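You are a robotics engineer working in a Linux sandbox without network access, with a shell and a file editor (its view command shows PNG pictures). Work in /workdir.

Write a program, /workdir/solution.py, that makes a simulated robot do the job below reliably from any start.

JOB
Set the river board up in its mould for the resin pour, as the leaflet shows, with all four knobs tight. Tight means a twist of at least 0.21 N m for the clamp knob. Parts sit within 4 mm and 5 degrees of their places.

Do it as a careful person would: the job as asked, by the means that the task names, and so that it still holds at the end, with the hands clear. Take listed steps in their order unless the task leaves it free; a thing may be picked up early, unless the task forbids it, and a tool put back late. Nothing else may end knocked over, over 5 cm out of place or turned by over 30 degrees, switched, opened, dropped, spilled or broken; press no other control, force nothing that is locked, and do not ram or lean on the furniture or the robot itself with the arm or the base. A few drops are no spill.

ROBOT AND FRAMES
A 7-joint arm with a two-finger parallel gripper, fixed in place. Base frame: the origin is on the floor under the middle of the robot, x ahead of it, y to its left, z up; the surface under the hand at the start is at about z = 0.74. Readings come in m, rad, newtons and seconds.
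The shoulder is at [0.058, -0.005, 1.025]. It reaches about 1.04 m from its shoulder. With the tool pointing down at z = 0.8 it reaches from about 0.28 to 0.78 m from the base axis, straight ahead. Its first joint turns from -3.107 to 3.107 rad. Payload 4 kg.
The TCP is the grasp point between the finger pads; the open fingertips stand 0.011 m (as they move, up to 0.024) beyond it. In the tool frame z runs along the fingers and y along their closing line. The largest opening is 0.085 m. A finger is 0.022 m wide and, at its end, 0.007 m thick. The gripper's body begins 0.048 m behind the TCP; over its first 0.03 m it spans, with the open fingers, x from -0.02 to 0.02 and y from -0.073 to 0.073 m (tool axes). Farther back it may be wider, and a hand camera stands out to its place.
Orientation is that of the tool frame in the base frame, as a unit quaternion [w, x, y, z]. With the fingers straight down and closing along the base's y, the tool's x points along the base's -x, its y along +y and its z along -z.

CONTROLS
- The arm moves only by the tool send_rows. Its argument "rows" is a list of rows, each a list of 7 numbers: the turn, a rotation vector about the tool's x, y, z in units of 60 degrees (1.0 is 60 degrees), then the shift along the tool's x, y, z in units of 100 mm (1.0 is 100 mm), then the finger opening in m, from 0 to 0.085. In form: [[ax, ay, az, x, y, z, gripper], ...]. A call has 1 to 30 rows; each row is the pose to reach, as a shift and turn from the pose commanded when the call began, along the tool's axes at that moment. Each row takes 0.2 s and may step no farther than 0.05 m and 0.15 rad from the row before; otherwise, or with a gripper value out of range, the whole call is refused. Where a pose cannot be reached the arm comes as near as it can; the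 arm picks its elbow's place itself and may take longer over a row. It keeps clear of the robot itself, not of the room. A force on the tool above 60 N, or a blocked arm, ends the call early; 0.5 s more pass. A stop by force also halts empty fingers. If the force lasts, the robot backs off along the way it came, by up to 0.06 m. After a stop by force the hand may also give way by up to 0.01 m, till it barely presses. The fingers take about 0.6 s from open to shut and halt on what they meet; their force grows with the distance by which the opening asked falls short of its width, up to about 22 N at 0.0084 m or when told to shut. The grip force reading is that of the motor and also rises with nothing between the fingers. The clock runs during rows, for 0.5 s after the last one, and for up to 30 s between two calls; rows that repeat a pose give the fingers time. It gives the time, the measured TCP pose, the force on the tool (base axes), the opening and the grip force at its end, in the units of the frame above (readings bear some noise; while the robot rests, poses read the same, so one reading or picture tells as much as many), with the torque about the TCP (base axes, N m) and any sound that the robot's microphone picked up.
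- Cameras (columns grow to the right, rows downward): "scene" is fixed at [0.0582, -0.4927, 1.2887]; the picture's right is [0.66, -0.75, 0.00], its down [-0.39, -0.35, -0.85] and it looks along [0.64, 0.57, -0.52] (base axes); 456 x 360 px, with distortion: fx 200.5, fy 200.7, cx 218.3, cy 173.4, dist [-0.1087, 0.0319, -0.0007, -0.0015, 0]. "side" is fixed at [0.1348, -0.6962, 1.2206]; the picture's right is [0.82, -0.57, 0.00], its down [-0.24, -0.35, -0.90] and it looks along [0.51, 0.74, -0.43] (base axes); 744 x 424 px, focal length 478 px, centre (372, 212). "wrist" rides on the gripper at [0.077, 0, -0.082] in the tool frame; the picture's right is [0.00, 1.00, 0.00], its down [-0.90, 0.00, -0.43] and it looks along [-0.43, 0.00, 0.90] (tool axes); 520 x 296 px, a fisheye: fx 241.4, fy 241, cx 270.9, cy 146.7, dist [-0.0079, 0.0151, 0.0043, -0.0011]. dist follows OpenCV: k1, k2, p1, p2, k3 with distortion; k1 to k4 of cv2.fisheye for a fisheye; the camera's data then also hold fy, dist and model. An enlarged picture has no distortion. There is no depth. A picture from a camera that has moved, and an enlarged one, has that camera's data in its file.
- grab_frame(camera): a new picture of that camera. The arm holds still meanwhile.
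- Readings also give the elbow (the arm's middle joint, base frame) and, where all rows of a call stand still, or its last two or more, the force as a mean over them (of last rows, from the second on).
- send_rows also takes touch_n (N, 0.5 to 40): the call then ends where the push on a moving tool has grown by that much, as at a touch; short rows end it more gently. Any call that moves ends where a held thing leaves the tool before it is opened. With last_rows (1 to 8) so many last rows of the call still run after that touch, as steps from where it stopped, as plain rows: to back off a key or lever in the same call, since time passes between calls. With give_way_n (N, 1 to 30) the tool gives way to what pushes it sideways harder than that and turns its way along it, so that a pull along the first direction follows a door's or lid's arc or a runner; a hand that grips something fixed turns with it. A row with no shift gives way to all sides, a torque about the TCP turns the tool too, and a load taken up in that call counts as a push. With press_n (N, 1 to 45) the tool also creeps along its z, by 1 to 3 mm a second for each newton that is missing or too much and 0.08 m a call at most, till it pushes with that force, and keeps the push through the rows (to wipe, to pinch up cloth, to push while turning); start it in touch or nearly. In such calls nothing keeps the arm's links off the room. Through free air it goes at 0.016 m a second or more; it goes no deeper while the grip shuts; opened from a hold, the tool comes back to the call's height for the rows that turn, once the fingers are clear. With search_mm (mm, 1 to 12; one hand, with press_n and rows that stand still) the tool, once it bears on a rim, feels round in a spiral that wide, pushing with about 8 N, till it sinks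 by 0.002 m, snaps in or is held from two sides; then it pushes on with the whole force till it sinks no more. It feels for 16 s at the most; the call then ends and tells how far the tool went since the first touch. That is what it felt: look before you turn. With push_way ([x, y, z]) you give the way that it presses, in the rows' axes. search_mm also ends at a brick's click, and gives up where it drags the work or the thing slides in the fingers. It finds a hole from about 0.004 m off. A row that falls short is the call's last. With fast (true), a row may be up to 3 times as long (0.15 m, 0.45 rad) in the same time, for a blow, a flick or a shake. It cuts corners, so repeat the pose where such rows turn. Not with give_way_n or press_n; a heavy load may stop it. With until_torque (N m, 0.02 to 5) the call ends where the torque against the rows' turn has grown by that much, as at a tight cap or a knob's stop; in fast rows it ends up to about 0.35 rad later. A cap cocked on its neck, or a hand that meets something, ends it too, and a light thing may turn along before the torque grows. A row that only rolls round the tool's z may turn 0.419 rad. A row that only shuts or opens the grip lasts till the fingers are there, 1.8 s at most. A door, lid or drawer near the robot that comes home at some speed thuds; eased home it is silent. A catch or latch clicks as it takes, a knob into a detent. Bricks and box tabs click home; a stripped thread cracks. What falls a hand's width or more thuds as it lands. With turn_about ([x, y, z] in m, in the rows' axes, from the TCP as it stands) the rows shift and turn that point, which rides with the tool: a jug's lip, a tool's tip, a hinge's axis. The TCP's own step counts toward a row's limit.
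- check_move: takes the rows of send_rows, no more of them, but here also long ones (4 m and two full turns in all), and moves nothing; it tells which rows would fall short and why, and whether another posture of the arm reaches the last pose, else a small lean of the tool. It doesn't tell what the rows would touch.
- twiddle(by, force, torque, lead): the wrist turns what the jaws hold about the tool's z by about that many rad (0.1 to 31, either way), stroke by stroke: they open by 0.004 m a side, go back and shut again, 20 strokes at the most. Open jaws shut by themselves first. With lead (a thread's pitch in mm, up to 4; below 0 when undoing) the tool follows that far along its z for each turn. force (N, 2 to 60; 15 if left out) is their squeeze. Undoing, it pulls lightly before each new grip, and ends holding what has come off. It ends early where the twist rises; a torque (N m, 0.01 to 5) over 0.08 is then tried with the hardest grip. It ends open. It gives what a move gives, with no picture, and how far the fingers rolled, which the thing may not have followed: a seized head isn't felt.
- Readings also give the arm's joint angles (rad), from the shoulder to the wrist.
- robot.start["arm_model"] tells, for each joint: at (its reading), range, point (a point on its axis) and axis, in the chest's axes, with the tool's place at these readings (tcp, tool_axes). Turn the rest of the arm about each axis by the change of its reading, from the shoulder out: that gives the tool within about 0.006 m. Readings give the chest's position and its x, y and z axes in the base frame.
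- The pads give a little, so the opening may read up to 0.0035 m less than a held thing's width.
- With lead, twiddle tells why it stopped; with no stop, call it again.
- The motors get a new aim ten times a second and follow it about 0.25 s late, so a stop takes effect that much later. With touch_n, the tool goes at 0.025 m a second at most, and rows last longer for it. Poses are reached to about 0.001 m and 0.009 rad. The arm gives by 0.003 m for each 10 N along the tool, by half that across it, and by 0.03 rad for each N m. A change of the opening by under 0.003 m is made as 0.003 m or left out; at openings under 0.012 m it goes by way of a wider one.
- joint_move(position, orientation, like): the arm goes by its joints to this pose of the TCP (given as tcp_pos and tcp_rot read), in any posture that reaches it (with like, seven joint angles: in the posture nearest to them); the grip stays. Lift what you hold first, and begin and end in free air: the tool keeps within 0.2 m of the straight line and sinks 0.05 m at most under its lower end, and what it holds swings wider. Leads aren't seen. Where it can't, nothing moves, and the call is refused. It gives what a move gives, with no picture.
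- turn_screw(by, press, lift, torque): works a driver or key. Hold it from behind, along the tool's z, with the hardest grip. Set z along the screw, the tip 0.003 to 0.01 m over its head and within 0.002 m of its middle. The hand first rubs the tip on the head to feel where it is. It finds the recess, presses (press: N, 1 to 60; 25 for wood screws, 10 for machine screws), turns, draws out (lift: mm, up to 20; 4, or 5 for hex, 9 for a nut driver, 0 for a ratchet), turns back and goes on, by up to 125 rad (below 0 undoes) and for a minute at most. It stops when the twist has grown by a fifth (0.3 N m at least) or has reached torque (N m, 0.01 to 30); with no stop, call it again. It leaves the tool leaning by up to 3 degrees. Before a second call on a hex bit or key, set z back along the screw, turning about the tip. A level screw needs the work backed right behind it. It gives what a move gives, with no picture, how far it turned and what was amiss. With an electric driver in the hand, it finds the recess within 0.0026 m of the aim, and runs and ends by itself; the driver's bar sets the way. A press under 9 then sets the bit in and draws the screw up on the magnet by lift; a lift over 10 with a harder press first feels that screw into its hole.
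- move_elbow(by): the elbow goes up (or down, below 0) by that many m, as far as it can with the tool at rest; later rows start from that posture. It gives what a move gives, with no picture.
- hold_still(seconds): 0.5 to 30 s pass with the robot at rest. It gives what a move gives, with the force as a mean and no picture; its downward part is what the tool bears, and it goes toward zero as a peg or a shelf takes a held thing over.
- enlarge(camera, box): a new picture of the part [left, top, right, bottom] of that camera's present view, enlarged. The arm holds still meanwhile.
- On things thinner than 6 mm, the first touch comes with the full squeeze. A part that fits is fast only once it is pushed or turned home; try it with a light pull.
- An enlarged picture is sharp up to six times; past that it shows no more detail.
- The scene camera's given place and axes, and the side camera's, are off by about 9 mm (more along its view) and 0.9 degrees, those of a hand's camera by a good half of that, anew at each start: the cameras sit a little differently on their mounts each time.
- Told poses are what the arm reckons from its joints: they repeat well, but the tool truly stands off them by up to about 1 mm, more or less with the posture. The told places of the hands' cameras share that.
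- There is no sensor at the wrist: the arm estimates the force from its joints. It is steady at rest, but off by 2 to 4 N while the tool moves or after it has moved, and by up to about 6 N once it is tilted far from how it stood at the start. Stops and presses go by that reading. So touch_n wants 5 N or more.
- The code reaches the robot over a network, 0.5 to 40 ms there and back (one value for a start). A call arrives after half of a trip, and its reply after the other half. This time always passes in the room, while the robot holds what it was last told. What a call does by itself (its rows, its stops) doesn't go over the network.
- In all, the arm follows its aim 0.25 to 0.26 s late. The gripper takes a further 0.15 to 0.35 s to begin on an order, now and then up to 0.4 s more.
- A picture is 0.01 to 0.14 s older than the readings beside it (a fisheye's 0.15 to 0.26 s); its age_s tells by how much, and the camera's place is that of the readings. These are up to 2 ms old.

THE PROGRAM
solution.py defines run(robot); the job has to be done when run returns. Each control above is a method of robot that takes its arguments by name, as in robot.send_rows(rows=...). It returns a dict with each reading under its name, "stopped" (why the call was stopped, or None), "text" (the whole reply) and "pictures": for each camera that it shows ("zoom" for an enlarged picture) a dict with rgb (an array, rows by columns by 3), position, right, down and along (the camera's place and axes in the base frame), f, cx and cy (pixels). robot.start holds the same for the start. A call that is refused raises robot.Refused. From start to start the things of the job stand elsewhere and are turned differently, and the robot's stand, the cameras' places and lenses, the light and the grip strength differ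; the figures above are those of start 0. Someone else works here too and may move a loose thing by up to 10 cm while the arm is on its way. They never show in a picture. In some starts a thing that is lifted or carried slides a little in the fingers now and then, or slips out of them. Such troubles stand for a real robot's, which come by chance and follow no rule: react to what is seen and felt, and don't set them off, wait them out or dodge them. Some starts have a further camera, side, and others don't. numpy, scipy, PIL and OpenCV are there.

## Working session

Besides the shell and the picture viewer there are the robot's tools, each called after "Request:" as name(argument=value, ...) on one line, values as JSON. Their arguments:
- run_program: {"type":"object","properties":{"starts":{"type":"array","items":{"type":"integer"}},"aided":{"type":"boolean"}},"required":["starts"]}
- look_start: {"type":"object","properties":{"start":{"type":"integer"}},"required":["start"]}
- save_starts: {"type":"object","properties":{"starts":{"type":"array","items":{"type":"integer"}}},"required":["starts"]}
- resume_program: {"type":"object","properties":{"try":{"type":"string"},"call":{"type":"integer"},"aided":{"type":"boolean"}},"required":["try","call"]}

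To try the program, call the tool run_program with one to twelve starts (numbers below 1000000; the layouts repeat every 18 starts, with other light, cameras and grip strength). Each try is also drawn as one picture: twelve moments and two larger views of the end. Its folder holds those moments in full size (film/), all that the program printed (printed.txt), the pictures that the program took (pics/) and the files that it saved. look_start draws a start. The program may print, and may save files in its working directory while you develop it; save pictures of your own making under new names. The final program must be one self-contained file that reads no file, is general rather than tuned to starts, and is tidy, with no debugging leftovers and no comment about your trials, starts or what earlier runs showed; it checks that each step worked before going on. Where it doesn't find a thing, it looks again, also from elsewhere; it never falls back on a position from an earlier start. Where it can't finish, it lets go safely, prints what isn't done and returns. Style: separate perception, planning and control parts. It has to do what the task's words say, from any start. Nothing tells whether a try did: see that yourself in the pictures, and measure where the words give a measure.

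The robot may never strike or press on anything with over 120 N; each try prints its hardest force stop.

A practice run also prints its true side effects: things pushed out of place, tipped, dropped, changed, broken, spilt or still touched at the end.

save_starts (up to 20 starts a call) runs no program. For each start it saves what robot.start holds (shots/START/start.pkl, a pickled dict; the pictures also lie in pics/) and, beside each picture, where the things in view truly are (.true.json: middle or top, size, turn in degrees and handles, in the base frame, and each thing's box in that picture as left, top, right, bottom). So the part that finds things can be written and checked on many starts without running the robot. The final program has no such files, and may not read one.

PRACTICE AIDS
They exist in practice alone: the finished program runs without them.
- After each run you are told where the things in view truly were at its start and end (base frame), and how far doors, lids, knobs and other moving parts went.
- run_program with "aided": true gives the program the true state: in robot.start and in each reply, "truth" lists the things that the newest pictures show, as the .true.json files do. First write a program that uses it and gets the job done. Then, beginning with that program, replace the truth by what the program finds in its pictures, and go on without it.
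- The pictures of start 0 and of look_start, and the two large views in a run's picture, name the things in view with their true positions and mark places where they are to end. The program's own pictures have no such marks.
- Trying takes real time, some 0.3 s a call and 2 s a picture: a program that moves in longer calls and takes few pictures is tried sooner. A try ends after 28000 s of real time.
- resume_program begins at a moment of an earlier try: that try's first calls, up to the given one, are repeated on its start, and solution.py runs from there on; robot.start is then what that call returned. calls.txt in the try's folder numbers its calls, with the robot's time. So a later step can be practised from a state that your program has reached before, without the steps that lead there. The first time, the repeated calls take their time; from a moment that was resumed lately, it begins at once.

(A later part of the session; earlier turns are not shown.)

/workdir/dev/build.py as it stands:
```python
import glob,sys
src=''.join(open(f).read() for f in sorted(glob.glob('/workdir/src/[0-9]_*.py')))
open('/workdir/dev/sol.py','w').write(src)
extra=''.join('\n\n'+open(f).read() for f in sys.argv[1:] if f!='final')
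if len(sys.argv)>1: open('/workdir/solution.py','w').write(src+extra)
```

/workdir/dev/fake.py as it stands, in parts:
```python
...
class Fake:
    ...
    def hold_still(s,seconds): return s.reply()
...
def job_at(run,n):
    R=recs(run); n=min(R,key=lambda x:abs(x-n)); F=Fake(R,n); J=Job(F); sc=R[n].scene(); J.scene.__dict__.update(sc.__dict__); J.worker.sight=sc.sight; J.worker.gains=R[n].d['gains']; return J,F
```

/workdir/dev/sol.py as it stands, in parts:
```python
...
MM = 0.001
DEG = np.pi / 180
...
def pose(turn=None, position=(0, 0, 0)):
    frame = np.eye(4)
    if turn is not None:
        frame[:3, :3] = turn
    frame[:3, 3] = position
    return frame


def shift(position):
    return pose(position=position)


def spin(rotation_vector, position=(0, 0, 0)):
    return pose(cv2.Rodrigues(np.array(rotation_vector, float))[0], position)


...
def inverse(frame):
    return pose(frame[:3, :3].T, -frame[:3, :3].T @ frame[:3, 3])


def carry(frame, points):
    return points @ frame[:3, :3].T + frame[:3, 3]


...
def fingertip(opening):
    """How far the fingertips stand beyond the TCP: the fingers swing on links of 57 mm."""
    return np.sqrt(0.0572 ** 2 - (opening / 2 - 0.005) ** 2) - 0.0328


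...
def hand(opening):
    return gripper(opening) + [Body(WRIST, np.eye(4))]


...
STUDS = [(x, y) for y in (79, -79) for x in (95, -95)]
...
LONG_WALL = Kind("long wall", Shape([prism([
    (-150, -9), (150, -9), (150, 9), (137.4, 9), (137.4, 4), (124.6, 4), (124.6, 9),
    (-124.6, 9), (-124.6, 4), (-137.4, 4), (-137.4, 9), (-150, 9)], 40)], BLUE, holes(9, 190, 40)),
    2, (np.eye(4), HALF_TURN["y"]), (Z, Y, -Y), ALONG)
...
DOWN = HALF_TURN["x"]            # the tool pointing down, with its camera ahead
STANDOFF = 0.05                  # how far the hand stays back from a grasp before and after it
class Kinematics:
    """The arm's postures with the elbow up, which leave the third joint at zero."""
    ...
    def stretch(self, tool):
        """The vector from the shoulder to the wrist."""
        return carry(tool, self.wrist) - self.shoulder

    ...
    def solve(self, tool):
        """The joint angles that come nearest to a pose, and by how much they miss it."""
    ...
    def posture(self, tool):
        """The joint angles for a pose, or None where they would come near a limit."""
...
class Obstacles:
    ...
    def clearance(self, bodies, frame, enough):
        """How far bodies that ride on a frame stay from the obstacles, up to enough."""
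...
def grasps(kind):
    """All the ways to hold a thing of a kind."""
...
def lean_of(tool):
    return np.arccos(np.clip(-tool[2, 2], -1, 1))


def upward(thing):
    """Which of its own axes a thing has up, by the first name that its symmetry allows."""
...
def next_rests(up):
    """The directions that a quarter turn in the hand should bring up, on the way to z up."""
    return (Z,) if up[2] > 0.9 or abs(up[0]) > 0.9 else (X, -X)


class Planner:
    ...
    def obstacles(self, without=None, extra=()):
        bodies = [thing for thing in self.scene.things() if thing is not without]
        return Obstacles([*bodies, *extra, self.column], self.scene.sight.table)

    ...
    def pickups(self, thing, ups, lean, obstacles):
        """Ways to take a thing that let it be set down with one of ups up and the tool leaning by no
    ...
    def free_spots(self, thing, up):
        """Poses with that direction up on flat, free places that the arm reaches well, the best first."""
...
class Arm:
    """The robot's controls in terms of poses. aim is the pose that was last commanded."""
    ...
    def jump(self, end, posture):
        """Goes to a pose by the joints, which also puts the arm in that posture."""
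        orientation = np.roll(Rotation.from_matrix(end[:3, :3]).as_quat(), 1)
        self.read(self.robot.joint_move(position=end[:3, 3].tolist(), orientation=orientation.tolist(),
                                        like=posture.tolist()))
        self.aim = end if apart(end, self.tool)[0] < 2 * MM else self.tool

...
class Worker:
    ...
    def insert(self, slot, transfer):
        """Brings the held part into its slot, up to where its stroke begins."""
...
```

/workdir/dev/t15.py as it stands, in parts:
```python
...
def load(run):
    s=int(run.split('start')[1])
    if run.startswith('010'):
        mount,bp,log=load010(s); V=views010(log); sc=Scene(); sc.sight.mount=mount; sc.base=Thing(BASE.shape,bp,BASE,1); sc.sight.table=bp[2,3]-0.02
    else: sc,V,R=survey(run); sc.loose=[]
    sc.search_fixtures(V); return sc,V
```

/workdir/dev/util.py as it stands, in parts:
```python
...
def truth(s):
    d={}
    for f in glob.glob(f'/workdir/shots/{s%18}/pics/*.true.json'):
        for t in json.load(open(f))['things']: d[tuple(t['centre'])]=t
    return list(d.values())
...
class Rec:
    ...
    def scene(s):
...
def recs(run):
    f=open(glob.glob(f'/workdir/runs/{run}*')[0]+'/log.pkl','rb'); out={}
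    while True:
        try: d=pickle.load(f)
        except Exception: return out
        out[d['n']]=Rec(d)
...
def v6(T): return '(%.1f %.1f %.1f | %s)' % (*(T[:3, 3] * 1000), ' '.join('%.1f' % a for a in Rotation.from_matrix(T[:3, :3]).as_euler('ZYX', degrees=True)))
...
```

Request:
run_program(starts=[0])

```text
start 0: the program ran to its end; ended at 71 s after 33 calls; force stops 0; side effects: none; picture: runs/019_start0/film.png
truly, at the start (base frame, m): mould base middle [0.651, 0.084, 0.785], turned -91.0 degrees; long mould wall middle [0.61, 0.515, 0.768], turned -1.0 degrees; short mould wall middle [0.68, -0.238, 0.768], turned -90.0 degrees; hold-down bar middle [0.66, -0.128, 0.756], turned -90.0 degrees; long mould wall middle [0.609, 0.466, 0.768], turned -1.0 degrees; short mould wall middle [0.68, -0.293, 0.768], turned -90.0 degrees; hold-down bar middle [0.66, -0.183, 0.756], turned -90.0 degrees; dark wood slab middle [0.607, 0.404, 0.758], turned -1.0 degrees; pale wood slab middle [0.605, 0.31, 0.758], turned -1.0 degrees; bow-tie key middle [0.489, -0.128, 0.763], turned -90.0 degrees; bow-tie key middle [0.489, -0.183, 0.763], turned -90.0 degrees; bow-tie key middle [0.489, -0.238, 0.763], turned -90.0 degrees; pressure pad middle [0.745, -0.328, 0.758], turned 8.0 degrees; pressure pad middle [0.685, -0.352, 0.758], turned -90.0 degrees; pressure pad middle [0.63, -0.352, 0.758], turned -90.0 degrees; pressure pad middle [0.575, -0.352, 0.758], turned -90.0 degrees
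truly, at the end (base frame, m): mould base middle [0.651, 0.084, 0.785], turned -91.0 degrees; long mould wall middle [0.61, 0.515, 0.768], turned -1.0 degrees; short mould wall middle [0.68, -0.238, 0.768], turned -90.0 degrees; hold-down bar middle [0.66, -0.128, 0.756], turned -90.0 degrees; long mould wall middle [0.609, 0.466, 0.768], turned -1.0 degrees; short mould wall middle [0.68, -0.293, 0.768], turned -90.0 degrees; hold-down bar middle [0.66, -0.183, 0.756], turned -90.0 degrees; dark wood slab middle [0.607, 0.404, 0.758], turned -1.0 degrees; pale wood slab middle [0.605, 0.31, 0.758], turned -1.0 degrees; bow-tie key middle [0.489, -0.128, 0.763], turned -90.0 degrees; bow-tie key middle [0.489, -0.183, 0.763], turned -90.0 degrees; bow-tie key middle [0.489, -0.238, 0.763], turned -90.0 degrees; pressure pad middle [0.745, -0.328, 0.758], turned 8.0 degrees; pressure pad middle [0.685, -0.352, 0.758], turned -90.0 degrees; pressure pad middle [0.63, -0.352, 0.758], turned -90.0 degrees; pressure pad middle [0.575, -0.352, 0.758], turned -90.0 degrees
plain ok [-0.57  0.28 -0.04  1.52  0.01  1.35  0.  ] wanted [-0.54  0.27  0.    1.52  0.    1.35  0.02] 8.5 s
flip ok [-0.57  0.28 -0.04  1.52  0.01  1.35  0.  ] wanted [-0.54  0.27  0.4   1.52 -3.14 -1.35 -3.13] 1.8 s
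back ok [-0.57  0.28 -0.04  1.52  0.01  1.35  0.  ] wanted [-0.54  0.27  0.    1.52  0.    1.35  0.02] 1.8 s
home ok [-0.53  0.34  0.01  1.34 -0.    1.47  0.01] wanted [-0.54  0.33  0.    1.34  0.    1.47  0.01] 2.2 s
plain ok [-0.2   0.59 -0.02  1.02  0.01  1.52  1.05] wanted [-0.19  0.59  0.    1.03  0.    1.52  1.06] 4.7 s
flip ok [-0.28  0.6  -0.19  1.02 -3.03 -1.53 -2.15] wanted [-0.19  0.59  0.4   1.03 -3.14 -1.52 -2.08] 18.0 s
back ok [-0.18  0.59  0.01  1.03 -0.01  1.52  1.06] wanted [-0.19  0.59  0.    1.03  0.    1.52  1.06] 14.9 s
home ok [-0.18  0.33  0.02  1.35 -0.01  1.46  0.02] wanted [-0.19  0.33  0.    1.35  0.    1.46  0.01] 4.7 s
plain refused it found no way there; nothing moved
flip refused it found no way there; nothing moved
back refused it found no way there; nothing moved
home ok [-0.02  0.33 -0.01  1.35  0.01  1.46  0.01] wanted [-0.01  0.33  0.    1.35  0.    1.46  0.01] 2.2 s
```

```bash
cd /workdir; cat > dev/t_flip.py <<'E'
def run(robot):
    np.set_printoptions(precision=2, suppress=True, linewidth=200)
    arm = Arm(robot); K = Kinematics(robot.start)
    def J(T, like, tag):
        try:
            t0 = arm.robot.hold_still(seconds=0.5)['clock']
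            arm.jump(T, like); r = arm.robot.hold_still(seconds=0.5); print(tag, 'ok', arm.joints, '%.1f s' % (r['clock'] - t0))
        except robot.Refused as e: print(tag, 'refused', str(e)[:300])
    for r, b, yaw, q3, s in ((0.42, -30, 60, 1.0, 1), (0.55, -10, 20, -1.2, -1), (0.6, 0, -30, 0.8, -1), (0.35, 30, -100, -0.8, 1), (0.5, 50, 130, 1.4, 1), (0.5, -40, 10, 0.6, -1)):
        T = spin(b * DEG * Z, K.shoulder * (1, 1, 0)) @ shift((r, 0, 1.02)) @ spin(yaw * DEG * Z) @ DOWN
        q = K.solve(T)[0]
        J(T, q, 'plain')
        f = q.copy(); f[4] = 2.8 * s; f[5] *= -1; f[6] -= np.copysign(np.pi, f[6]); f[2] = q3
        J(T, f, 'flip')
        H = spin(b * DEG * Z, K.shoulder * (1, 1, 0)) @ shift((0.45, 0, 1.08)) @ DOWN
        J(H, K.solve(H)[0], '  home')
E
python dev/build.py dev/t_flip.py
```

```text
(no output)
```

Request:
run_program(starts=[0])

```text
start 0: the program ran to its end; ended at 180 s after 52 calls; force stops 0; side effects: none; picture: runs/020_start0/film.png
truly, at the start (base frame, m): mould base middle [0.651, 0.084, 0.785], turned -91.0 degrees; long mould wall middle [0.61, 0.515, 0.768], turned -1.0 degrees; short mould wall middle [0.68, -0.238, 0.768], turned -90.0 degrees; hold-down bar middle [0.66, -0.128, 0.756], turned -90.0 degrees; long mould wall middle [0.609, 0.466, 0.768], turned -1.0 degrees; short mould wall middle [0.68, -0.293, 0.768], turned -90.0 degrees; hold-down bar middle [0.66, -0.183, 0.756], turned -90.0 degrees; dark wood slab middle [0.607, 0.404, 0.758], turned -1.0 degrees; pale wood slab middle [0.605, 0.31, 0.758], turned -1.0 degrees; bow-tie key middle [0.489, -0.128, 0.763], turned -90.0 degrees; bow-tie key middle [0.489, -0.183, 0.763], turned -90.0 degrees; bow-tie key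 middle [0.489, -0.238, 0.763], turned -90.0 degrees; pressure pad middle [0.745, -0.328, 0.758], turned 8.0 degrees; pressure pad middle [0.685, -0.352, 0.758], turned -90.0 degrees; pressure pad middle [0.63, -0.352, 0.758], turned -90.0 degrees; pressure pad middle [0.575, -0.352, 0.758], turned -90.0 degrees
truly, at the end (base frame, m): mould base middle [0.651, 0.084, 0.785], turned -91.0 degrees; long mould wall middle [0.61, 0.515, 0.768], turned -1.0 degrees; short mould wall middle [0.68, -0.238, 0.768], turned -90.0 degrees; hold-down bar middle [0.66, -0.128, 0.756], turned -90.0 degrees; long mould wall middle [0.609, 0.466, 0.768], turned -1.0 degrees; short mould wall middle [0.68, -0.293, 0.768], turned -90.0 degrees; hold-down bar middle [0.66, -0.183, 0.756], turned -90.0 degrees; dark wood slab middle [0.607, 0.404, 0.758], turned -1.0 degrees; pale wood slab middle [0.605, 0.31, 0.758], turned -1.0 degrees; bow-tie key middle [0.489, -0.128, 0.763], turned -90.0 degrees; bow-tie key middle [0.489, -0.183, 0.763], turned -90.0 degrees; bow-tie key middle [0.489, -0.238, 0.763], turned -90.0 degrees; pressure pad middle [0.745, -0.328, 0.758], turned 8.0 degrees; pressure pad middle [0.685, -0.352, 0.758], turned -90.0 degrees; pressure pad middle [0.63, -0.352, 0.758], turned -90.0 degrees; pressure pad middle [0.575, -0.352, 0.758], turned -90.0 degrees
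plain ok [-0.56  0.3  -0.03  1.59  0.01  1.26  1.05] 11.5 s
flip ok [ 0.    0.34  0.74  1.62  2.91 -1.28 -1.83] 13.6 s
  home ok [-0.5   0.33  0.06  1.34 -0.02  1.47  0.03] 20.5 s
plain ok [-0.19  0.6  -0.01  1.1   0.    1.44  0.36] 2.8 s
flip refused it found no way there; nothing moved
  home ok [-0.18  0.33  0.01  1.35 -0.    1.47  0.02] 2.7 s
plain ok [-0.    0.74  0.02  0.84 -0.02  1.56 -0.5 ] 3.2 s
flip refused it found no way there; nothing moved
  home ok [-0.04  0.33 -0.03  1.35  0.01  1.46  0.  ] 3.3 s
plain ok [ 0.48  0.13 -0.04  1.81  0.    1.21 -1.73] 6.7 s
flip ok [ 1.03  0.13  0.59  1.83  3.06 -1.21  1.51] 15.4 s
  home ok [ 0.53  0.32  0.02  1.36 -0.    1.46  0.02] 13.1 s
plain ok [0.87 0.46 0.01 1.33 0.   1.34 2.28] 8.3 s
flip ok [ 1.38  0.56  0.88  1.36  2.72 -1.42 -0.51] 11.9 s
  home ok [ 0.86  0.32 -0.01  1.36  0.01  1.46  0.  ] 11.4 s
plain ok [-0.7   0.48  0.02  1.31 -0.01  1.35  0.2 ] 5.7 s
flip ok [-0.83  0.49 -0.21  1.31 -3.05 -1.35 -3.03] 15.2 s
  home ok [-0.69  0.33  0.03  1.34 -0.01  1.46  0.02] 16.0 s
```

```bash
cd /workdir; ls shots | tr '\n' ' '; cat dev/util.py; python - <<'E'
import sys,pickle,json,glob
sys.path.insert(0,'dev')
from util import *
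for s in sorted(int(x) for x in os.listdir('shots')):
    st=pickle.load(open(f'shots/{s}/start.pkl','rb')); K=Kinematics(st)
    T=None
    for f in glob.glob(f'shots/{s}/pics/*.true.json'):
        d=json.load(open(f)); d=d if isinstance(d,list) else d.get('things',d)
        for t in d:
            if t['name']=='mould base': T=t
    if T is None: print(s,'none'); continue
    B=spin(T['turn']*DEG*Z if 'turn' in T else T['turn_deg']*DEG*Z,T['middle'])
    r=[np.linalg.norm((carry(B,np.array([x,y,0])*MM)-K.shoulder)[:2]) for x,y in STUDS]
    print(s,s%18,K.shoulder.round(3),np.round(r,3))
E
```

```text
0 1 10 11 12 13 14 15 16 17 2 3 4 5 6 7 8 9 import os,sys,pickle,json,time,glob
os.system('python /workdir/dev/build.py')
sys.path.insert(0,'/workdir/dev')
from sol import *
np.set_printoptions(precision=3,suppress=True,linewidth=200)
def draw(view,outlines,k=2,crop=None):
    im=cv2.resize(view.image[...,::-1].clip(0,255).astype(np.uint8),None,fx=k,fy=k,interpolation=cv2.INTER_CUBIC)
    for o in outlines:
        if not len(o.pixels): continue
        hits=(o.weights*np.exp(-0.5*(o.offsets/o.slack[:,None])**2)).max(1)
        for p,h in zip(o.pixels,hits):
            cv2.circle(im,tuple(((p+0.5)*k*16-8).astype(int)),14,(0,255,0) if h>0.4 else (255,0,255),-1,cv2.LINE_AA,4)
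    return im
def grid(ims,cols,out='tmp/m.png',size=None):
    if size: ims=[cv2.resize(i,None,fx=size/max(i.shape[:2]),fy=size/max(i.shape[:2]),interpolation=cv2.INTER_AREA) for i in ims]
    h=max(i.shape[0] for i in ims); w=max(i.shape[1] for i in ims)
    m=np.zeros((h*((len(ims)+cols-1)//cols),w*cols,3),np.uint8)
    for n,i in enumerate(ims): m[n//cols*h:n//cols*h+i.shape[0],n%cols*w:n%cols*w+i.shape[1]]=i
    cv2.imwrite(out,m)
def truth(s):
    d={}
    for f in glob.glob(f'/workdir/shots/{s%18}/pics/*.true.json'):
        for t in json.load(open(f))['things']: d[tuple(t['centre'])]=t
    return list(d.values())
def vec(T): return np.r_[T[:3,3],rotation_vector(T)]*1000
def load010(s):
    res=pickle.load(open('/workdir/tmp/mounts.pkl','rb'))
    res[6]=(TOLD_MOUNT@spin(np.array([7.4,3.3,-7.0])*1e-3,np.array([4.8,0.3,-10.7])*1e-3),spin(-90*DEG*Z,(0.48,0.08,0.76)))
    log=pickle.load(open(f'/workdir/runs/010_start{s}/log.pkl','rb'))
    return res[s][0],res[s][1],log
def loadpic(f):
    c=json.load(open(f[:-4]+'.json')); c['rgb']=cv2.imread(f)[...,::-1].copy()
    return c

def views010(log,tag='s'):
    g=white_balance([l['pic'] for l in log if l['tag']=='s'])
    return [View(l['pic'],l['width'],g) for l in log if l['tag']==tag]

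KINDS={k.name:k for k in (BASE,LEAFLET,*KIT)}
class Rec:
    "one logged picture, with the scene as it was known just before it"
    def __init__(s,d):
        s.d=d; s.n=d['n']; s.truth=d['truth']
    def view(s,gains=None):
        p=dict(s.d['pic']); p['rgb']=cv2.imdecode(p['rgb'],1)[...,::-1]
        g=s.d['gains'] if gains is None else gains
        v=View(p,s.d['width'],np.ones(3) if g is None else g); v.n=s.n; return v
    def scene(s):
        sc=Scene(); sc.sight.mount=s.d['mount']; sc.sight.table=s.d['table']; sc.sight.top=s.d['top']; sc.held=None
        slots=list(itertools.chain(*STEPS.values()))
        for tag,name,P,q,w in s.d['things']:
            k=KINDS.get(name) or min(TRAYS,key=lambda k:abs(k.shape.size[1]-w)); t=Thing(k.shape,P.copy(),k,q)
            if k is BASE: sc.base=t
            elif tag=='fix': sc.fixtures.append(t)
            elif tag=='loose': sc.loose.append(t)
            elif tag=='held': sc.held=t
            else: sc.placed[min((x for x in slots if x.kind is k),key=lambda x:np.linalg.norm((sc.base.pose@x.pose)[:3,3]-P[:3,3]))]=t
        return sc
def recs(run):
    f=open(glob.glob(f'/workdir/runs/{run}*')[0]+'/log.pkl','rb'); out={}
    while True:
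        try: d=pickle.load(f)
        except Exception: return out
        out[d['n']]=Rec(d)
def show(sc,v,things=None,k=1.5,label=''):
    allt=sc.things()+([Thing(sc.held.shape,v.tool@sc.held.pose,sc.held.kind)] if sc.held else [])
    O=[sc.sight.outline(v,t,allt) for t in (allt if things is None else things)]
    im=draw(v,O,k); cv2.putText(im,f'{v.n} {label}',(5,20),0,0.7,(0,0,255),2); return im
def v6(T): return '(%.1f %.1f %.1f | %s)' % (*(T[:3, 3] * 1000), ' '.join('%.1f' % a for a in Rotation.from_matrix(T[:3, :3]).as_euler('ZYX', degrees=True)))
def hover(R,n,k=1.5):
    "redo the hover measurement on picture n"
    v=R[n].view(); sc=R[n].scene(); sc.held=sc.sight.in_hand(sc.held,v); return sc,vTraceback (most recent call last):
  File "<stdin>", line 12, in <module>
KeyError: 'turn_deg'
```

```bash
cd /workdir; python - <<'E'
import sys,pickle,json,glob
sys.path.insert(0,'dev')
from util import *
print([t for t in truth(0) if t['name']=='mould base'])
for s in range(18):
    st=pickle.load(open(f'shots/{s}/start.pkl','rb')); K=Kinematics(st)
    T=[t for t in truth(s) if t['name']=='mould base'][0]
    ang=[v for k,v in T.items() if 'turn' in k or 'yaw' in k][0]
    B=spin(ang*DEG*Z,T['centre'])
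    r=[np.linalg.norm((carry(B,np.array([x,y,0])*MM)-K.shoulder)[:2]) for x,y in STUDS]
    far=max(np.linalg.norm((np.array(t['centre'])-K.shoulder)[:2]) for t in truth(s))
    print(s,K.shoulder.round(3),np.round(r,3),round(far,3))
for run in sorted(glob.glob('runs/018_*')):
    f=open(run+'/log.pkl','rb'); d=pickle.load(f); print(run[-2:], int(run[-2:])%18, Kinematics(d['start']).shoulder.round(3), end=' | ')
E
```

```text
[{'name': 'mould base', 'centre': [0.651, 0.084, 0.785], 'size': [0.33, 0.2, 0.091], 'yaw': -91.0, 'tilt': 0, 'foot_top_z': [0.74, 0.831], 'box': [173, 152, 249, 203]}]
0 [ 0.058 -0.005  1.025] [0.671 0.698 0.513 0.548] 0.759
1 [ 0.058 -0.005  1.025] [0.654 0.664 0.496 0.51 ] 0.789
2 [ 0.056 -0.004  1.025] [0.554 0.598 0.397 0.456] 0.731
3 [ 0.064 -0.003  1.025] [0.583 0.62  0.426 0.475] 0.714
4 [ 0.056 -0.004  1.025] [0.56  0.619 0.405 0.483] 0.766
5 [ 0.063 -0.004  1.025] [0.563 0.61  0.406 0.469] 0.704
6 [ 0.057 -0.005  1.025] [0.502 0.533 0.344 0.388] 0.702
7 [ 0.064 -0.003  1.025] [0.505 0.54  0.347 0.396] 0.644
8 [ 0.061 -0.005  1.025] [0.605 0.661 0.45  0.522] 0.786
9 [ 0.057 -0.005  1.025] [0.654 0.715 0.5   0.577] 0.829
10 [ 0.064 -0.003  1.025] [0.445 0.479 0.287 0.337] 0.615
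11 [ 0.061 -0.005  1.024] [0.499 0.549 0.342 0.411] 0.692
12 [ 0.064 -0.003  1.025] [0.509 0.545 0.351 0.401] 0.69
13 [ 0.057 -0.004  1.025] [0.483 0.565 0.334 0.445] 0.809
14 [ 0.064 -0.004  1.025] [0.558 0.382 0.532 0.342] 0.759
15 [ 0.064 -0.004  1.025] [0.546 0.576 0.388 0.429] 0.738
16 [ 0.065 -0.003  1.025] [0.61  0.679 0.458 0.546] 0.863
17 [ 0.057 -0.005  1.025] [0.555 0.567 0.398 0.414] 0.755
19 1 [ 0.058 -0.005  1.025] | 20 2 [ 0.062 -0.005  1.025] | 22 4 [ 0.062 -0.005  1.025] | 23 5 [ 0.064 -0.003  1.025] | 24 6 [ 0.064 -0.003  1.025] | 26 8 [ 0.06  -0.005  1.025] | 27 9 [ 0.064 -0.003  1.025] | 28 10 [ 0.058 -0.005  1.025] | 29 11 [ 0.056 -0.004  1.025] | 31 13 [ 0.062 -0.005  1.025] | 32 14 [ 0.057 -0.005  1.025] | 34 16 [ 0.06  -0.005  1.025] | 
```

```bash
cd /workdir; grep -E "staging|transfer" runs/018_start31/log.txt | head -5 | cut -c1-220; cat > tmp/d31.py <<'E'
import sys; sys.path.insert(0,'dev')
from fake import *
R=recs('018_start31')
n=int(sys.argv[1]); J,F=job_at('018_start31',n); P=J.planner
for t in J.scene.loose: print(t.kind.name,v6(t.pose),round(t.quality,2))
t=min((t for t in J.scene.loose if t.kind is LONG_WALL),key=lambda t:abs(t.pose[2,2]))
print(upward(t),next_rests(upward(t)))
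for up in (X,-X,upward(t)):
    pk=[p for p,_ in itertools.islice(P.pickups(t,[up],61*DEG,P.obstacles()),8)]
    print(up,[(v6(p.tool),round(p.cost,2)) for p in pk])
    sp=list(P.free_spots(t,up)); print(len(sp))
E
python tmp/d31.py 90
```

```text
  33   80.6   < transfer long wall(486.8 620.6 768.8 | -179.3 -0.0 -0.2)q0.70 -> transfer[pickup[(5.0 0.0 18.6 | 0.0 15.0 180.0) w18.0 b26 o40.0 c1.31] goal(517.1 231.6 779.8 | 90.7 -0.0 0.0) o28.0 c1.32] 
  42  101.2   > insert [slot long wall[ 0. 79.] transfer[pickup[(5.0 0.0 18.6 | 0.0 15.0 180.0) w18.0 b26 o40.0 c1.31] goal(517.1 231.6 779.8 | 90.7 -0.0 0.0) o28.0 c1.32]] 
  64  131.8   < staging long wall(433.2 712.4 749.2 | 179.1 0.0 89.9)q0.71 -> None 6.5s
  70  144.3   < staging long wall(433.2 712.5 749.3 | -0.9 -0.0 -89.9)q0.71 -> None 7.4s
  76  160.3   < staging long wall(433.2 712.1 749.3 | 179.1 -0.0 90.0)q0.58 -> None 8.4s
pale slab (396.0 468.5 758.4 | -1.1 0.0 0.0) 0.69
dark slab (398.2 553.2 758.6 | -1.2 -0.0 -0.0) 0.73
bar (459.8 22.6 756.0 | 0.1 -0.0 -0.0) 0.58
bar (459.6 -32.7 756.6 | 0.0 -0.0 -0.0) 0.58
short wall (479.6 -87.5 768.0 | 0.1 -0.0 -0.1) 0.72
short wall (479.8 -142.7 768.1 | 0.2 -0.0 -0.0) 0.65
key (288.5 -32.8 763.5 | 0.2 0.0 -0.0) 0.76
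key (340.8 -86.9 763.6 | 173.8 0.0 0.0) 0.72
key (288.6 22.4 763.4 | -0.1 0.0 -0.0) 0.68
pad (557.5 -219.1 758.5 | 3.1 -0.0 -0.0) 0.73
pad (495.8 -187.6 758.6 | 2.1 0.0 -0.0) 0.67
pad (430.1 -201.4 758.4 | -1.4 -0.0 -0.0) 0.62
pad (363.5 -248.3 752.3 | 67.9 -90.0 17.6) 0.62
knob (297.5 -217.8 761.0 | 2.2 0.0 -0.0) 0.67
knob (259.6 -142.0 761.1 | 1.5 -0.0 -0.0) 0.61
knob (320.0 -142.3 761.4 | 1.4 -2.4 -4.2) 0.61
knob (216.7 -245.8 754.5 | 54.9 -90.0 -2.1) 0.5Traceback (most recent call last):
  File "/workdir/tmp/d31.py", line 6, in <module>
    t=min((t for t in J.scene.loose if t.kind is LONG_WALL),key=lambda t:abs(t.pose[2,2]))
ValueError: min() iterable argument is empty
```

```bash
cd /workdir; sed -i 's/^for t in J.scene.loose: print.*$//' tmp/d31.py; python tmp/d31.py 70; python - <<'E'
import sys; sys.path.insert(0,'dev')
from util import *
for s in range(18):
    for t in truth(s):
        if ('wall' in t['name'] or 'slab' in t['name'] or 'bar' in t['name']) and t.get('tilt',0)>5: print(s,t['name'],t['centre'],t['yaw'],t['tilt'])
E
```

```text
[0. 1. 0.] (array([1., 0., 0.]), array([-1., -0., -0.]))
[1. 0. 0.] []
144
[-1. -0. -0.] []
144
[0. 1. 0.] []
128
13 long mould wall [0.433, 0.712, 0.749] 179.0 90
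16 long mould wall [0.573, 0.694, 0.766] -16.0 8
```

View /workdir/shots/13/pics/000_scene.png

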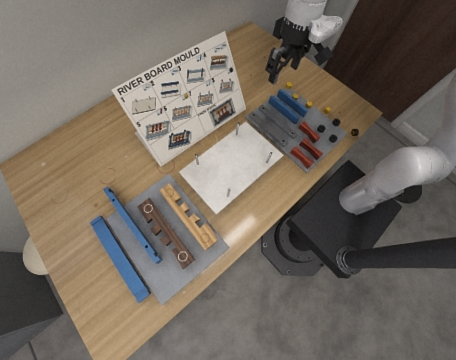

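```bash
cd /workdir; cat >> tmp/d31.py <<'E'
ob=P.obstacles(); out=[]
for g in grasps(t.kind):
    if abs(t.pose[2,:3]@g.tool[:3,1])>0.1: continue
    middle = shift((fingertip(g.width) - g.bite / 2) * Z)
    for roll in (0,5,-5,10,-10,15,-15,20,-20):
        tool=t.pose@g.tool@middle@spin(roll*DEG*X)@inverse(middle)
        if lean_of(tool)>66*DEG: continue
        ex=max(np.linalg.norm(P.arm.stretch(e)) for e in (shift(0.025*Z)@tool,tool@shift(-STANDOFF*Z)))-P.arm.reach
        if ex<0.0:
            cl=[ob.clearance(hand(g.width+2*gap*MM),tool@shift(-(fingertip(g.width+2*gap*MM)-fingertip(g.width))*Z),0.005) for gap in (2.5,4.5)]
            out.append((max(cl),ex,roll,g.bite,v6(g.tool),P.arm.posture(tool) is not None))
for o in sorted(out,reverse=True)[:25]: print('%.1f %.1f roll %d bite %.0f'%(o[0]*1000,o[1]*1000,o[2],o[3]*1000),*o[4:])
E
python tmp/d31.py 70 | tail -25
```

```text
0.5 -19.1 roll 5 bite 7 (73.7 23.7 0.0 | 150.0 0.0 -90.0) True
0.5 -19.4 roll -5 bite 7 (73.7 23.7 -0.0 | -30.0 0.0 90.0) True
0.5 -15.1 roll 5 bite 7 (53.7 23.7 0.0 | 150.0 0.0 -90.0) True
0.5 -15.4 roll -5 bite 7 (53.7 23.7 -0.0 | -30.0 0.0 90.0) True
0.4 -0.3 roll -5 bite 7 (-6.3 23.7 -0.0 | -30.0 0.0 90.0) True
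0.4 -0.0 roll 5 bite 7 (-6.3 23.7 0.0 | 150.0 0.0 -90.0) True
-0.5 -1.2 roll 0 bite 10 (79.4 19.4 -0.0 | 135.0 0.0 -90.0) True
-0.5 -1.5 roll 0 bite 10 (79.4 19.4 0.0 | -45.0 0.0 90.0) True
-1.4 -20.3 roll 10 bite 7 (-26.3 23.7 0.0 | 150.0 0.0 -90.0) True
-1.4 -20.6 roll -10 bite 7 (-26.3 23.7 -0.0 | -30.0 0.0 90.0) True
-1.5 -27.0 roll -10 bite 7 (-6.3 23.7 -0.0 | -30.0 0.0 90.0) True
-1.5 -26.7 roll 10 bite 7 (-6.3 23.7 0.0 | 150.0 0.0 -90.0) True
-1.5 -42.6 roll 10 bite 7 (53.7 23.7 0.0 | 150.0 0.0 -90.0) True
-1.5 -42.9 roll -10 bite 7 (53.7 23.7 -0.0 | -30.0 0.0 90.0) True
-1.5 -52.8 roll -15 bite 7 (-6.3 23.7 -0.0 | -30.0 0.0 90.0) True
-1.5 -52.5 roll 15 bite 7 (-6.3 23.7 0.0 | 150.0 0.0 -90.0) True
-1.5 -47.1 roll -10 bite 7 (73.7 23.7 -0.0 | -30.0 0.0 90.0) True
-1.5 -46.8 roll 10 bite 7 (73.7 23.7 0.0 | 150.0 0.0 -90.0) True
-1.6 -77.5 roll -20 bite 7 (-6.3 23.7 -0.0 | -30.0 0.0 90.0) True
-1.6 -77.2 roll 20 bite 7 (-6.3 23.7 0.0 | 150.0 0.0 -90.0) True
-1.6 -45.8 roll 15 bite 7 (-26.3 23.7 0.0 | 150.0 0.0 -90.0) True
-1.6 -46.1 roll -15 bite 7 (-26.3 23.7 -0.0 | -30.0 0.0 90.0) True
-1.6 -70.1 roll 20 bite 7 (-26.3 23.7 0.0 | 150.0 0.0 -90.0) True
-1.6 -70.4 roll -20 bite 7 (-26.3 23.7 -0.0 | -30.0 0.0 90.0) True
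-1.8 -3.1 roll 15 bite 9 (-54.2 21.6 -0.0 | 165.0 0.0 -90.0) True
```

```bash
cd /workdir; cat >> tmp/d31.py <<'E'
print('---')
for g in grasps(t.kind):
    if abs(t.pose[2,:3]@g.tool[:3,1])>0.1: continue
    tool=t.pose@g.tool
    if 10*DEG<lean_of(tool)<66*DEG and tool[0,2]>0 and abs(carry(g.tool,fingertip(g.width)*Z)[0]-0.06)<0.008:
        ex=max(np.linalg.norm(P.arm.stretch(e)) for e in (shift(0.025*Z)@tool,tool@shift(-STANDOFF*Z)))-P.arm.reach
        print(v6(g.tool),'bite %.0f ex %.0f'%(g.bite*1e3,ex*1e3),[round(ob.clearance([b],tool,0.02)*1e3,1) for b in hand(g.width+0.009)],P.arm.posture(tool))
E
python tmp/d31.py 70 | sed -n '/---/,$p'; cat src/1_geometry.py | sed -n 95,260p
```

```text
---
(75.1 8.7 0.0 | -60.0 0.0 90.0) bite 28 ex 2 [np.float64(0.0), np.float64(-1.8), np.float64(4.3), np.float64(-2.1), np.float64(6.7), np.float64(-27.1)] None
(79.4 11.2 0.0 | -60.0 0.0 90.0) bite 23 ex 1 [np.float64(2.5), np.float64(-1.8), np.float64(6.5), np.float64(0.4), np.float64(10.9), np.float64(-24.6)] None
(83.7 13.7 0.0 | -60.0 0.0 90.0) bite 18 ex 1 [np.float64(4.5), np.float64(-1.8), np.float64(6.6), np.float64(1.7), np.float64(11.6), np.float64(-22.1)] None
(72.3 12.3 0.0 | -45.0 0.0 90.0) bite 20 ex -1 [np.float64(1.4), np.float64(-1.8), np.float64(6.3), np.float64(-1.1), 20.0, np.float64(2.4)] None
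(75.8 15.8 0.0 | -45.0 0.0 90.0) bite 15 ex -1 [np.float64(4.5), np.float64(-1.8), np.float64(9.8), np.float64(3.2), 20.0, np.float64(7.3)] [1.46  1.466 0.    0.377 0.815 1.313 1.44 ]
(79.4 19.4 0.0 | -45.0 0.0 90.0) bite 10 ex -2 [np.float64(4.5), np.float64(0.6), np.float64(11.0), np.float64(5.3), 20.0, np.float64(12.3)] [1.465 1.458 0.    0.384 0.815 1.317 1.437]
(68.7 15.1 -0.0 | -30.0 0.0 90.0) bite 17 ex 9 [np.float64(2.7), np.float64(-1.8), np.float64(8.5), np.float64(0.5), 20.0, 20.0] None
(71.2 19.4 -0.0 | -30.0 0.0 90.0) bite 12 ex 9 [np.float64(4.5), np.float64(-0.9), np.float64(11.0), np.float64(5.5), 20.0, 20.0] None
(73.7 23.7 -0.0 | -30.0 0.0 90.0) bite 7 ex 9 [np.float64(4.5), np.float64(3.4), np.float64(11.0), np.float64(9.1), 20.0, 20.0] None
(64.5 16.8 0.0 | -15.0 0.0 90.0) bite 15 ex 30 [np.float64(4.5), np.float64(-1.8), np.float64(10.7), np.float64(2.7), 20.0, 20.0] None
(65.8 21.6 0.0 | -15.0 0.0 90.0) bite 10 ex 30 [np.float64(4.5), np.float64(1.3), np.float64(11.0), np.float64(7.6), 20.0, 20.0] None
(64.5 16.8 -0.0 | 165.0 0.0 -90.0) bite 15 ex 30 [np.float64(-1.8), np.float64(4.5), np.float64(2.7), np.float64(10.7), 20.0, 20.0] None
(65.8 21.6 -0.0 | 165.0 0.0 -90.0) bite 10 ex 30 [np.float64(1.3), np.float64(4.5), np.float64(7.6), np.float64(11.0), 20.0, 20.0] None
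(68.7 15.1 0.0 | 150.0 0.0 -90.0) bite 17 ex 9 [np.float64(-1.8), np.float64(2.7), np.float64(0.5), np.float64(8.5), 20.0, 20.0] None
(71.2 19.4 0.0 | 150.0 0.0 -90.0) bite 12 ex 9 [np.float64(-0.9), np.float64(4.5), np.float64(5.5), np.float64(11.0), 20.0, 20.0] None
(73.7 23.7 0.0 | 150.0 0.0 -90.0) bite 7 ex 9 [np.float64(3.4), np.float64(4.5), np.float64(9.1), np.float64(11.0), 20.0, 20.0] None
(72.3 12.3 -0.0 | 135.0 0.0 -90.0) bite 20 ex -0 [np.float64(-1.8), np.float64(1.4), np.float64(-1.1), np.float64(6.3), 20.0, 20.0] None
(75.8 15.8 -0.0 | 135.0 0.0 -90.0) bite 15 ex -1 [np.float64(-1.8), np.float64(4.5), np.float64(3.2), np.float64(9.8), 20.0, 20.0] None
(79.4 19.4 -0.0 | 135.0 0.0 -90.0) bite 10 ex -1 [np.float64(0.6), np.float64(4.5), np.float64(5.3), np.float64(11.0), 20.0, 20.0] [ 1.465  1.458  0.     0.384  0.815  1.317 -1.705]
(75.1 8.7 0.0 | 120.0 0.0 -90.0) bite 28 ex 2 [np.float64(-1.8), np.float64(0.0), np.float64(-2.1), np.float64(4.3), np.float64(6.7), np.float64(8.0)] None
(79.4 11.2 0.0 | 120.0 0.0 -90.0) bite 23 ex 2 [np.float64(-1.8), np.float64(2.5), np.float64(0.4), np.float64(6.5), np.float64(10.9), np.float64(8.9)] None
(83.7 13.7 0.0 | 120.0 0.0 -90.0) bite 18 ex 2 [np.float64(-1.8), np.float64(4.5), np.float64(1.7), np.float64(6.6), np.float64(11.6), np.float64(10.3)] None
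def rectangle(length, width):
    return np.array([(-1, -1), (1, -1), (1, 1), (-1, 1)]) * (length / 2, width / 2)


def circle(diameter, centre=(0, 0), sides=32):
    angles = np.arange(sides) * 2 * np.pi / sides
    return np.c_[np.cos(angles), np.sin(angles)] * diameter / 2 + centre


def spread(start, end, spacing):
    """Evenly spaced points between two points, without the ends."""
    count = max(1, round(np.linalg.norm(end - start) / spacing))
    return start + np.outer((np.arange(count) + 0.5) / count, end - start)


class Solid:
    """A counter-clockwise outline drawn out along z. Levels (inset, z), from the bottom up, give
    its height, steps and bevels. The measures are given in mm and kept in m."""

    def __init__(self, outline, levels):
        self.outline = np.array(outline, float) * MM
        self.insets, self.heights = np.array(levels, float).T * MM
        self.sides = np.roll(self.outline, -1, 0) - self.outline
        self.outward = unit(self.sides[:, ::-1] * (1, -1))
        low = np.r_[self.outline.min(0), self.heights[0]]
        high = np.r_[self.outline.max(0), self.heights[-1]]
        self.middle, self.half = (low + high) / 2, (high - low) / 2

    def ring(self, level):
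        before = np.roll(self.outward, 1, 0)
        mitre = (before + self.outward) / (1 + (before * self.outward).sum(1, keepdims=True))
        return np.c_[self.outline - self.insets[level] * mitre, np.full(len(mitre), self.heights[level])]

    def outline_distance(self, points):
        rel = points[:, None, :2] - self.outline
        along = np.clip((rel * self.sides).sum(2) / (self.sides ** 2).sum(1), 0, 1)
        gap = np.sqrt(((rel - along[..., None] * self.sides) ** 2).sum(2).min(1))
        spans = (rel[..., 1] < 0) != (np.roll(rel[..., 1], -1, 1) < 0)
        crossings = spans & ((rel * self.outward).sum(2) * self.sides[:, 1] < 0)
        return np.where(crossings.sum(1) % 2, -gap, gap)

    def distance(self, points, reach):
        """Signed distance of points from the solid; only a lower bound where it exceeds reach."""
        excess = np.abs(points - self.middle) - self.half
        distance = excess.max(1)
        near = distance < reach
        if near.any():
            across = self.outline_distance(points[near]) + np.interp(points[near, 2], self.heights, self.insets)
            along = excess[near, 2]
            distance[near] = np.where((across > 0) & (along > 0), np.hypot(across, along), np.maximum(across, along))
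        return distance

    def blocks(self, eye, points):
        """Which of the points the solid hides from the eye."""
        rays = points - eye
        rays[np.abs(rays) < 1e-9] = 1e-9
        bounds = (self.middle + np.array([[-1], [1]]) * self.half - eye)[:, None] / rays
        enter = np.maximum(bounds.min(0).max(1), 0)
        leave = np.minimum(bounds.max(0).min(1), 1)
        hidden = (leave - enter) * np.linalg.norm(rays, axis=1) > MM
        if hidden.any():
            shares = np.linspace(enter[hidden], leave[hidden], 9)[1:-1]
            depth = self.distance((eye + shares[..., None] * rays[hidden]).reshape(-1, 3), 0)
            hidden[hidden] = depth.reshape(shares.shape).min(0) < -0.3 * MM
        return hidden

    def normals(self):
        """The face normals, side by side, of the bottom, of each band between two levels and of the top."""
        bands = [unit(np.c_[self.outward * rise, np.full(len(self.outward), step)])
                 for step, rise in zip(np.diff(self.insets), np.diff(self.heights))]
        return [np.tile(-Z, (len(self.outline), 1)), *bands, np.tile(Z, (len(self.outline), 1))]

    def edges(self):
        """The convex edges: both ends and the normals of the two faces that meet there."""
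        normals = self.normals()
        for level in range(len(self.heights)):
            ring, below, above = self.ring(level), normals[level], normals[level + 1]
            if above[0, 2] > below[0, 2]:
                yield from zip(ring, np.roll(ring, -1, 0), below, above)
            if level and abs(below[0, 2]) < 0.1:
                for edge in zip(self.ring(level - 1), ring, np.roll(below, 1, 0), below):
                    if np.cross(edge[2], edge[3])[2] > 0:
                        yield edge

    def faces(self, spacing):
        """Points all over the surface, with their normals."""
        normals, last = self.normals(), len(self.heights) - 1
        for level in range(last):
            low, high = self.ring(level), self.ring(level + 1)
            for i, normal in enumerate(normals[level + 1]):
                j = (i + 1) % len(low)
                for start, end in zip(spread(low[i], high[i], spacing), spread(low[j], high[j], spacing)):
                    yield from ((point, normal) for point in spread(start, end, spacing))
        xs, ys = (spread(self.middle[[i]] - self.half[i], self.middle[[i]] + self.half[i], spacing) for i in (0, 1))
        grid = np.array(list(itertools.product(xs[:, 0], ys[:, 0])))
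        for level, normal in ((0, -Z), (last, Z)):
            inside = grid[self.outline_distance(grid) < -self.insets[level] - MM]
            yield from ((np.r_[point, self.heights[level]], normal) for point in inside)


def block(x, y, z):
    """A box, given by its range along each axis in mm."""
    return Solid(rectangle(x[1] - x[0], y[1] - y[0]) + (np.mean(x), np.mean(y)), [(0, z[0]), (0, z[1])])


def prism(outline, height, bevel=0):
    top = height / 2
    if not bevel:
        return Solid(outline, [(0, -top), (0, top)])
    return Solid(outline, [(bevel, -top), (0, bevel - top), (0, top - bevel), (bevel, top)])


class Shape:
    """Solids of one colour or of a colour each, and round marks (diameter, x, y, z in mm) such as
    holes on their top or bottom faces."""

    def __init__(self, solids, colours=ANY_COLOUR, marks=(), spacing=3):
        colours = np.broadcast_to(np.float32(colours), (len(solids), 2, 3))
        self.solids, self.colour = solids, colours[0]
        edges = [(*edge, colour) for solid, colour in zip(solids, colours) for edge in solid.edges()]
        for diameter, x, y, z in marks:
            rim = np.c_[circle(diameter, (x, y), 24), np.full(24, z)] * MM
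            edges += [(a, b, np.sign(z) * Z, np.sign(z) * Z, ANY_COLOUR) for a, b in zip(rim, np.roll(rim, -1, 0))]
        samples = np.array([(point, unit(end - start), first, second, *colour)
                            for start, end, first, second, colour in edges
                            for point in spread(start, end, spacing * MM)])
        self.edge_points, self.edge_ways = samples[:, 0], samples[:, 1]
        self.edge_faces, self.edge_colours = samples[:, 2:4], samples[:, 4:]
        self.is_mark = (samples[:, 2] == samples[:, 3]).all(1)
        self.is_sharp = ((samples[:, 2] * samples[:, 3]).sum(1) < 0.6) | self.is_mark
        faces = np.array([(*face, *colour) for solid, colour in zip(solids, colours)
                          for face in solid.faces(1.5 * spacing * MM)])
        self.face_points, self.face_normals, self.face_colours = faces[:, 0], faces[:, 1], faces[:, 2:]
        self.corners = np.vstack([solid.ring(level) for solid in solids for level in range(len(solid.heights))])
        self.cloud = np.vstack([self.face_points, self.edge_points[~self.is_mark], self.corners])
        self.size = np.ptp(self.corners, axis=0)
        self.radius = np.linalg.norm(self.corners, axis=1).max()


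@dataclass(eq=False)
class Body:
    """A shape at a pose."""
    shape: Shape
    pose: np.ndarray

    @property
    def position(self):
        return self.pose[:3, 3]

    def moved(self, frame):
        return replace(self, pose=frame @ self.pose)

    def cloud(self):
        return carry(self.pose, self.shape.cloud)

    def corners(self):
        return carry(self.pose, self.shape.corners)

    def distance(self, points, reach):
        local = carry(inverse(self.pose), points)
        return np.min([solid.distance(local, reach) for solid in self.shape.solids], axis=0)

    def blocks(self, eye, points):
        back = inverse(self.pose)
        eye, points = carry(back, eye), carry(back, points)
        return np.any([solid.blocks(eye, points) for solid in self.shape.solids], axis=0)
```

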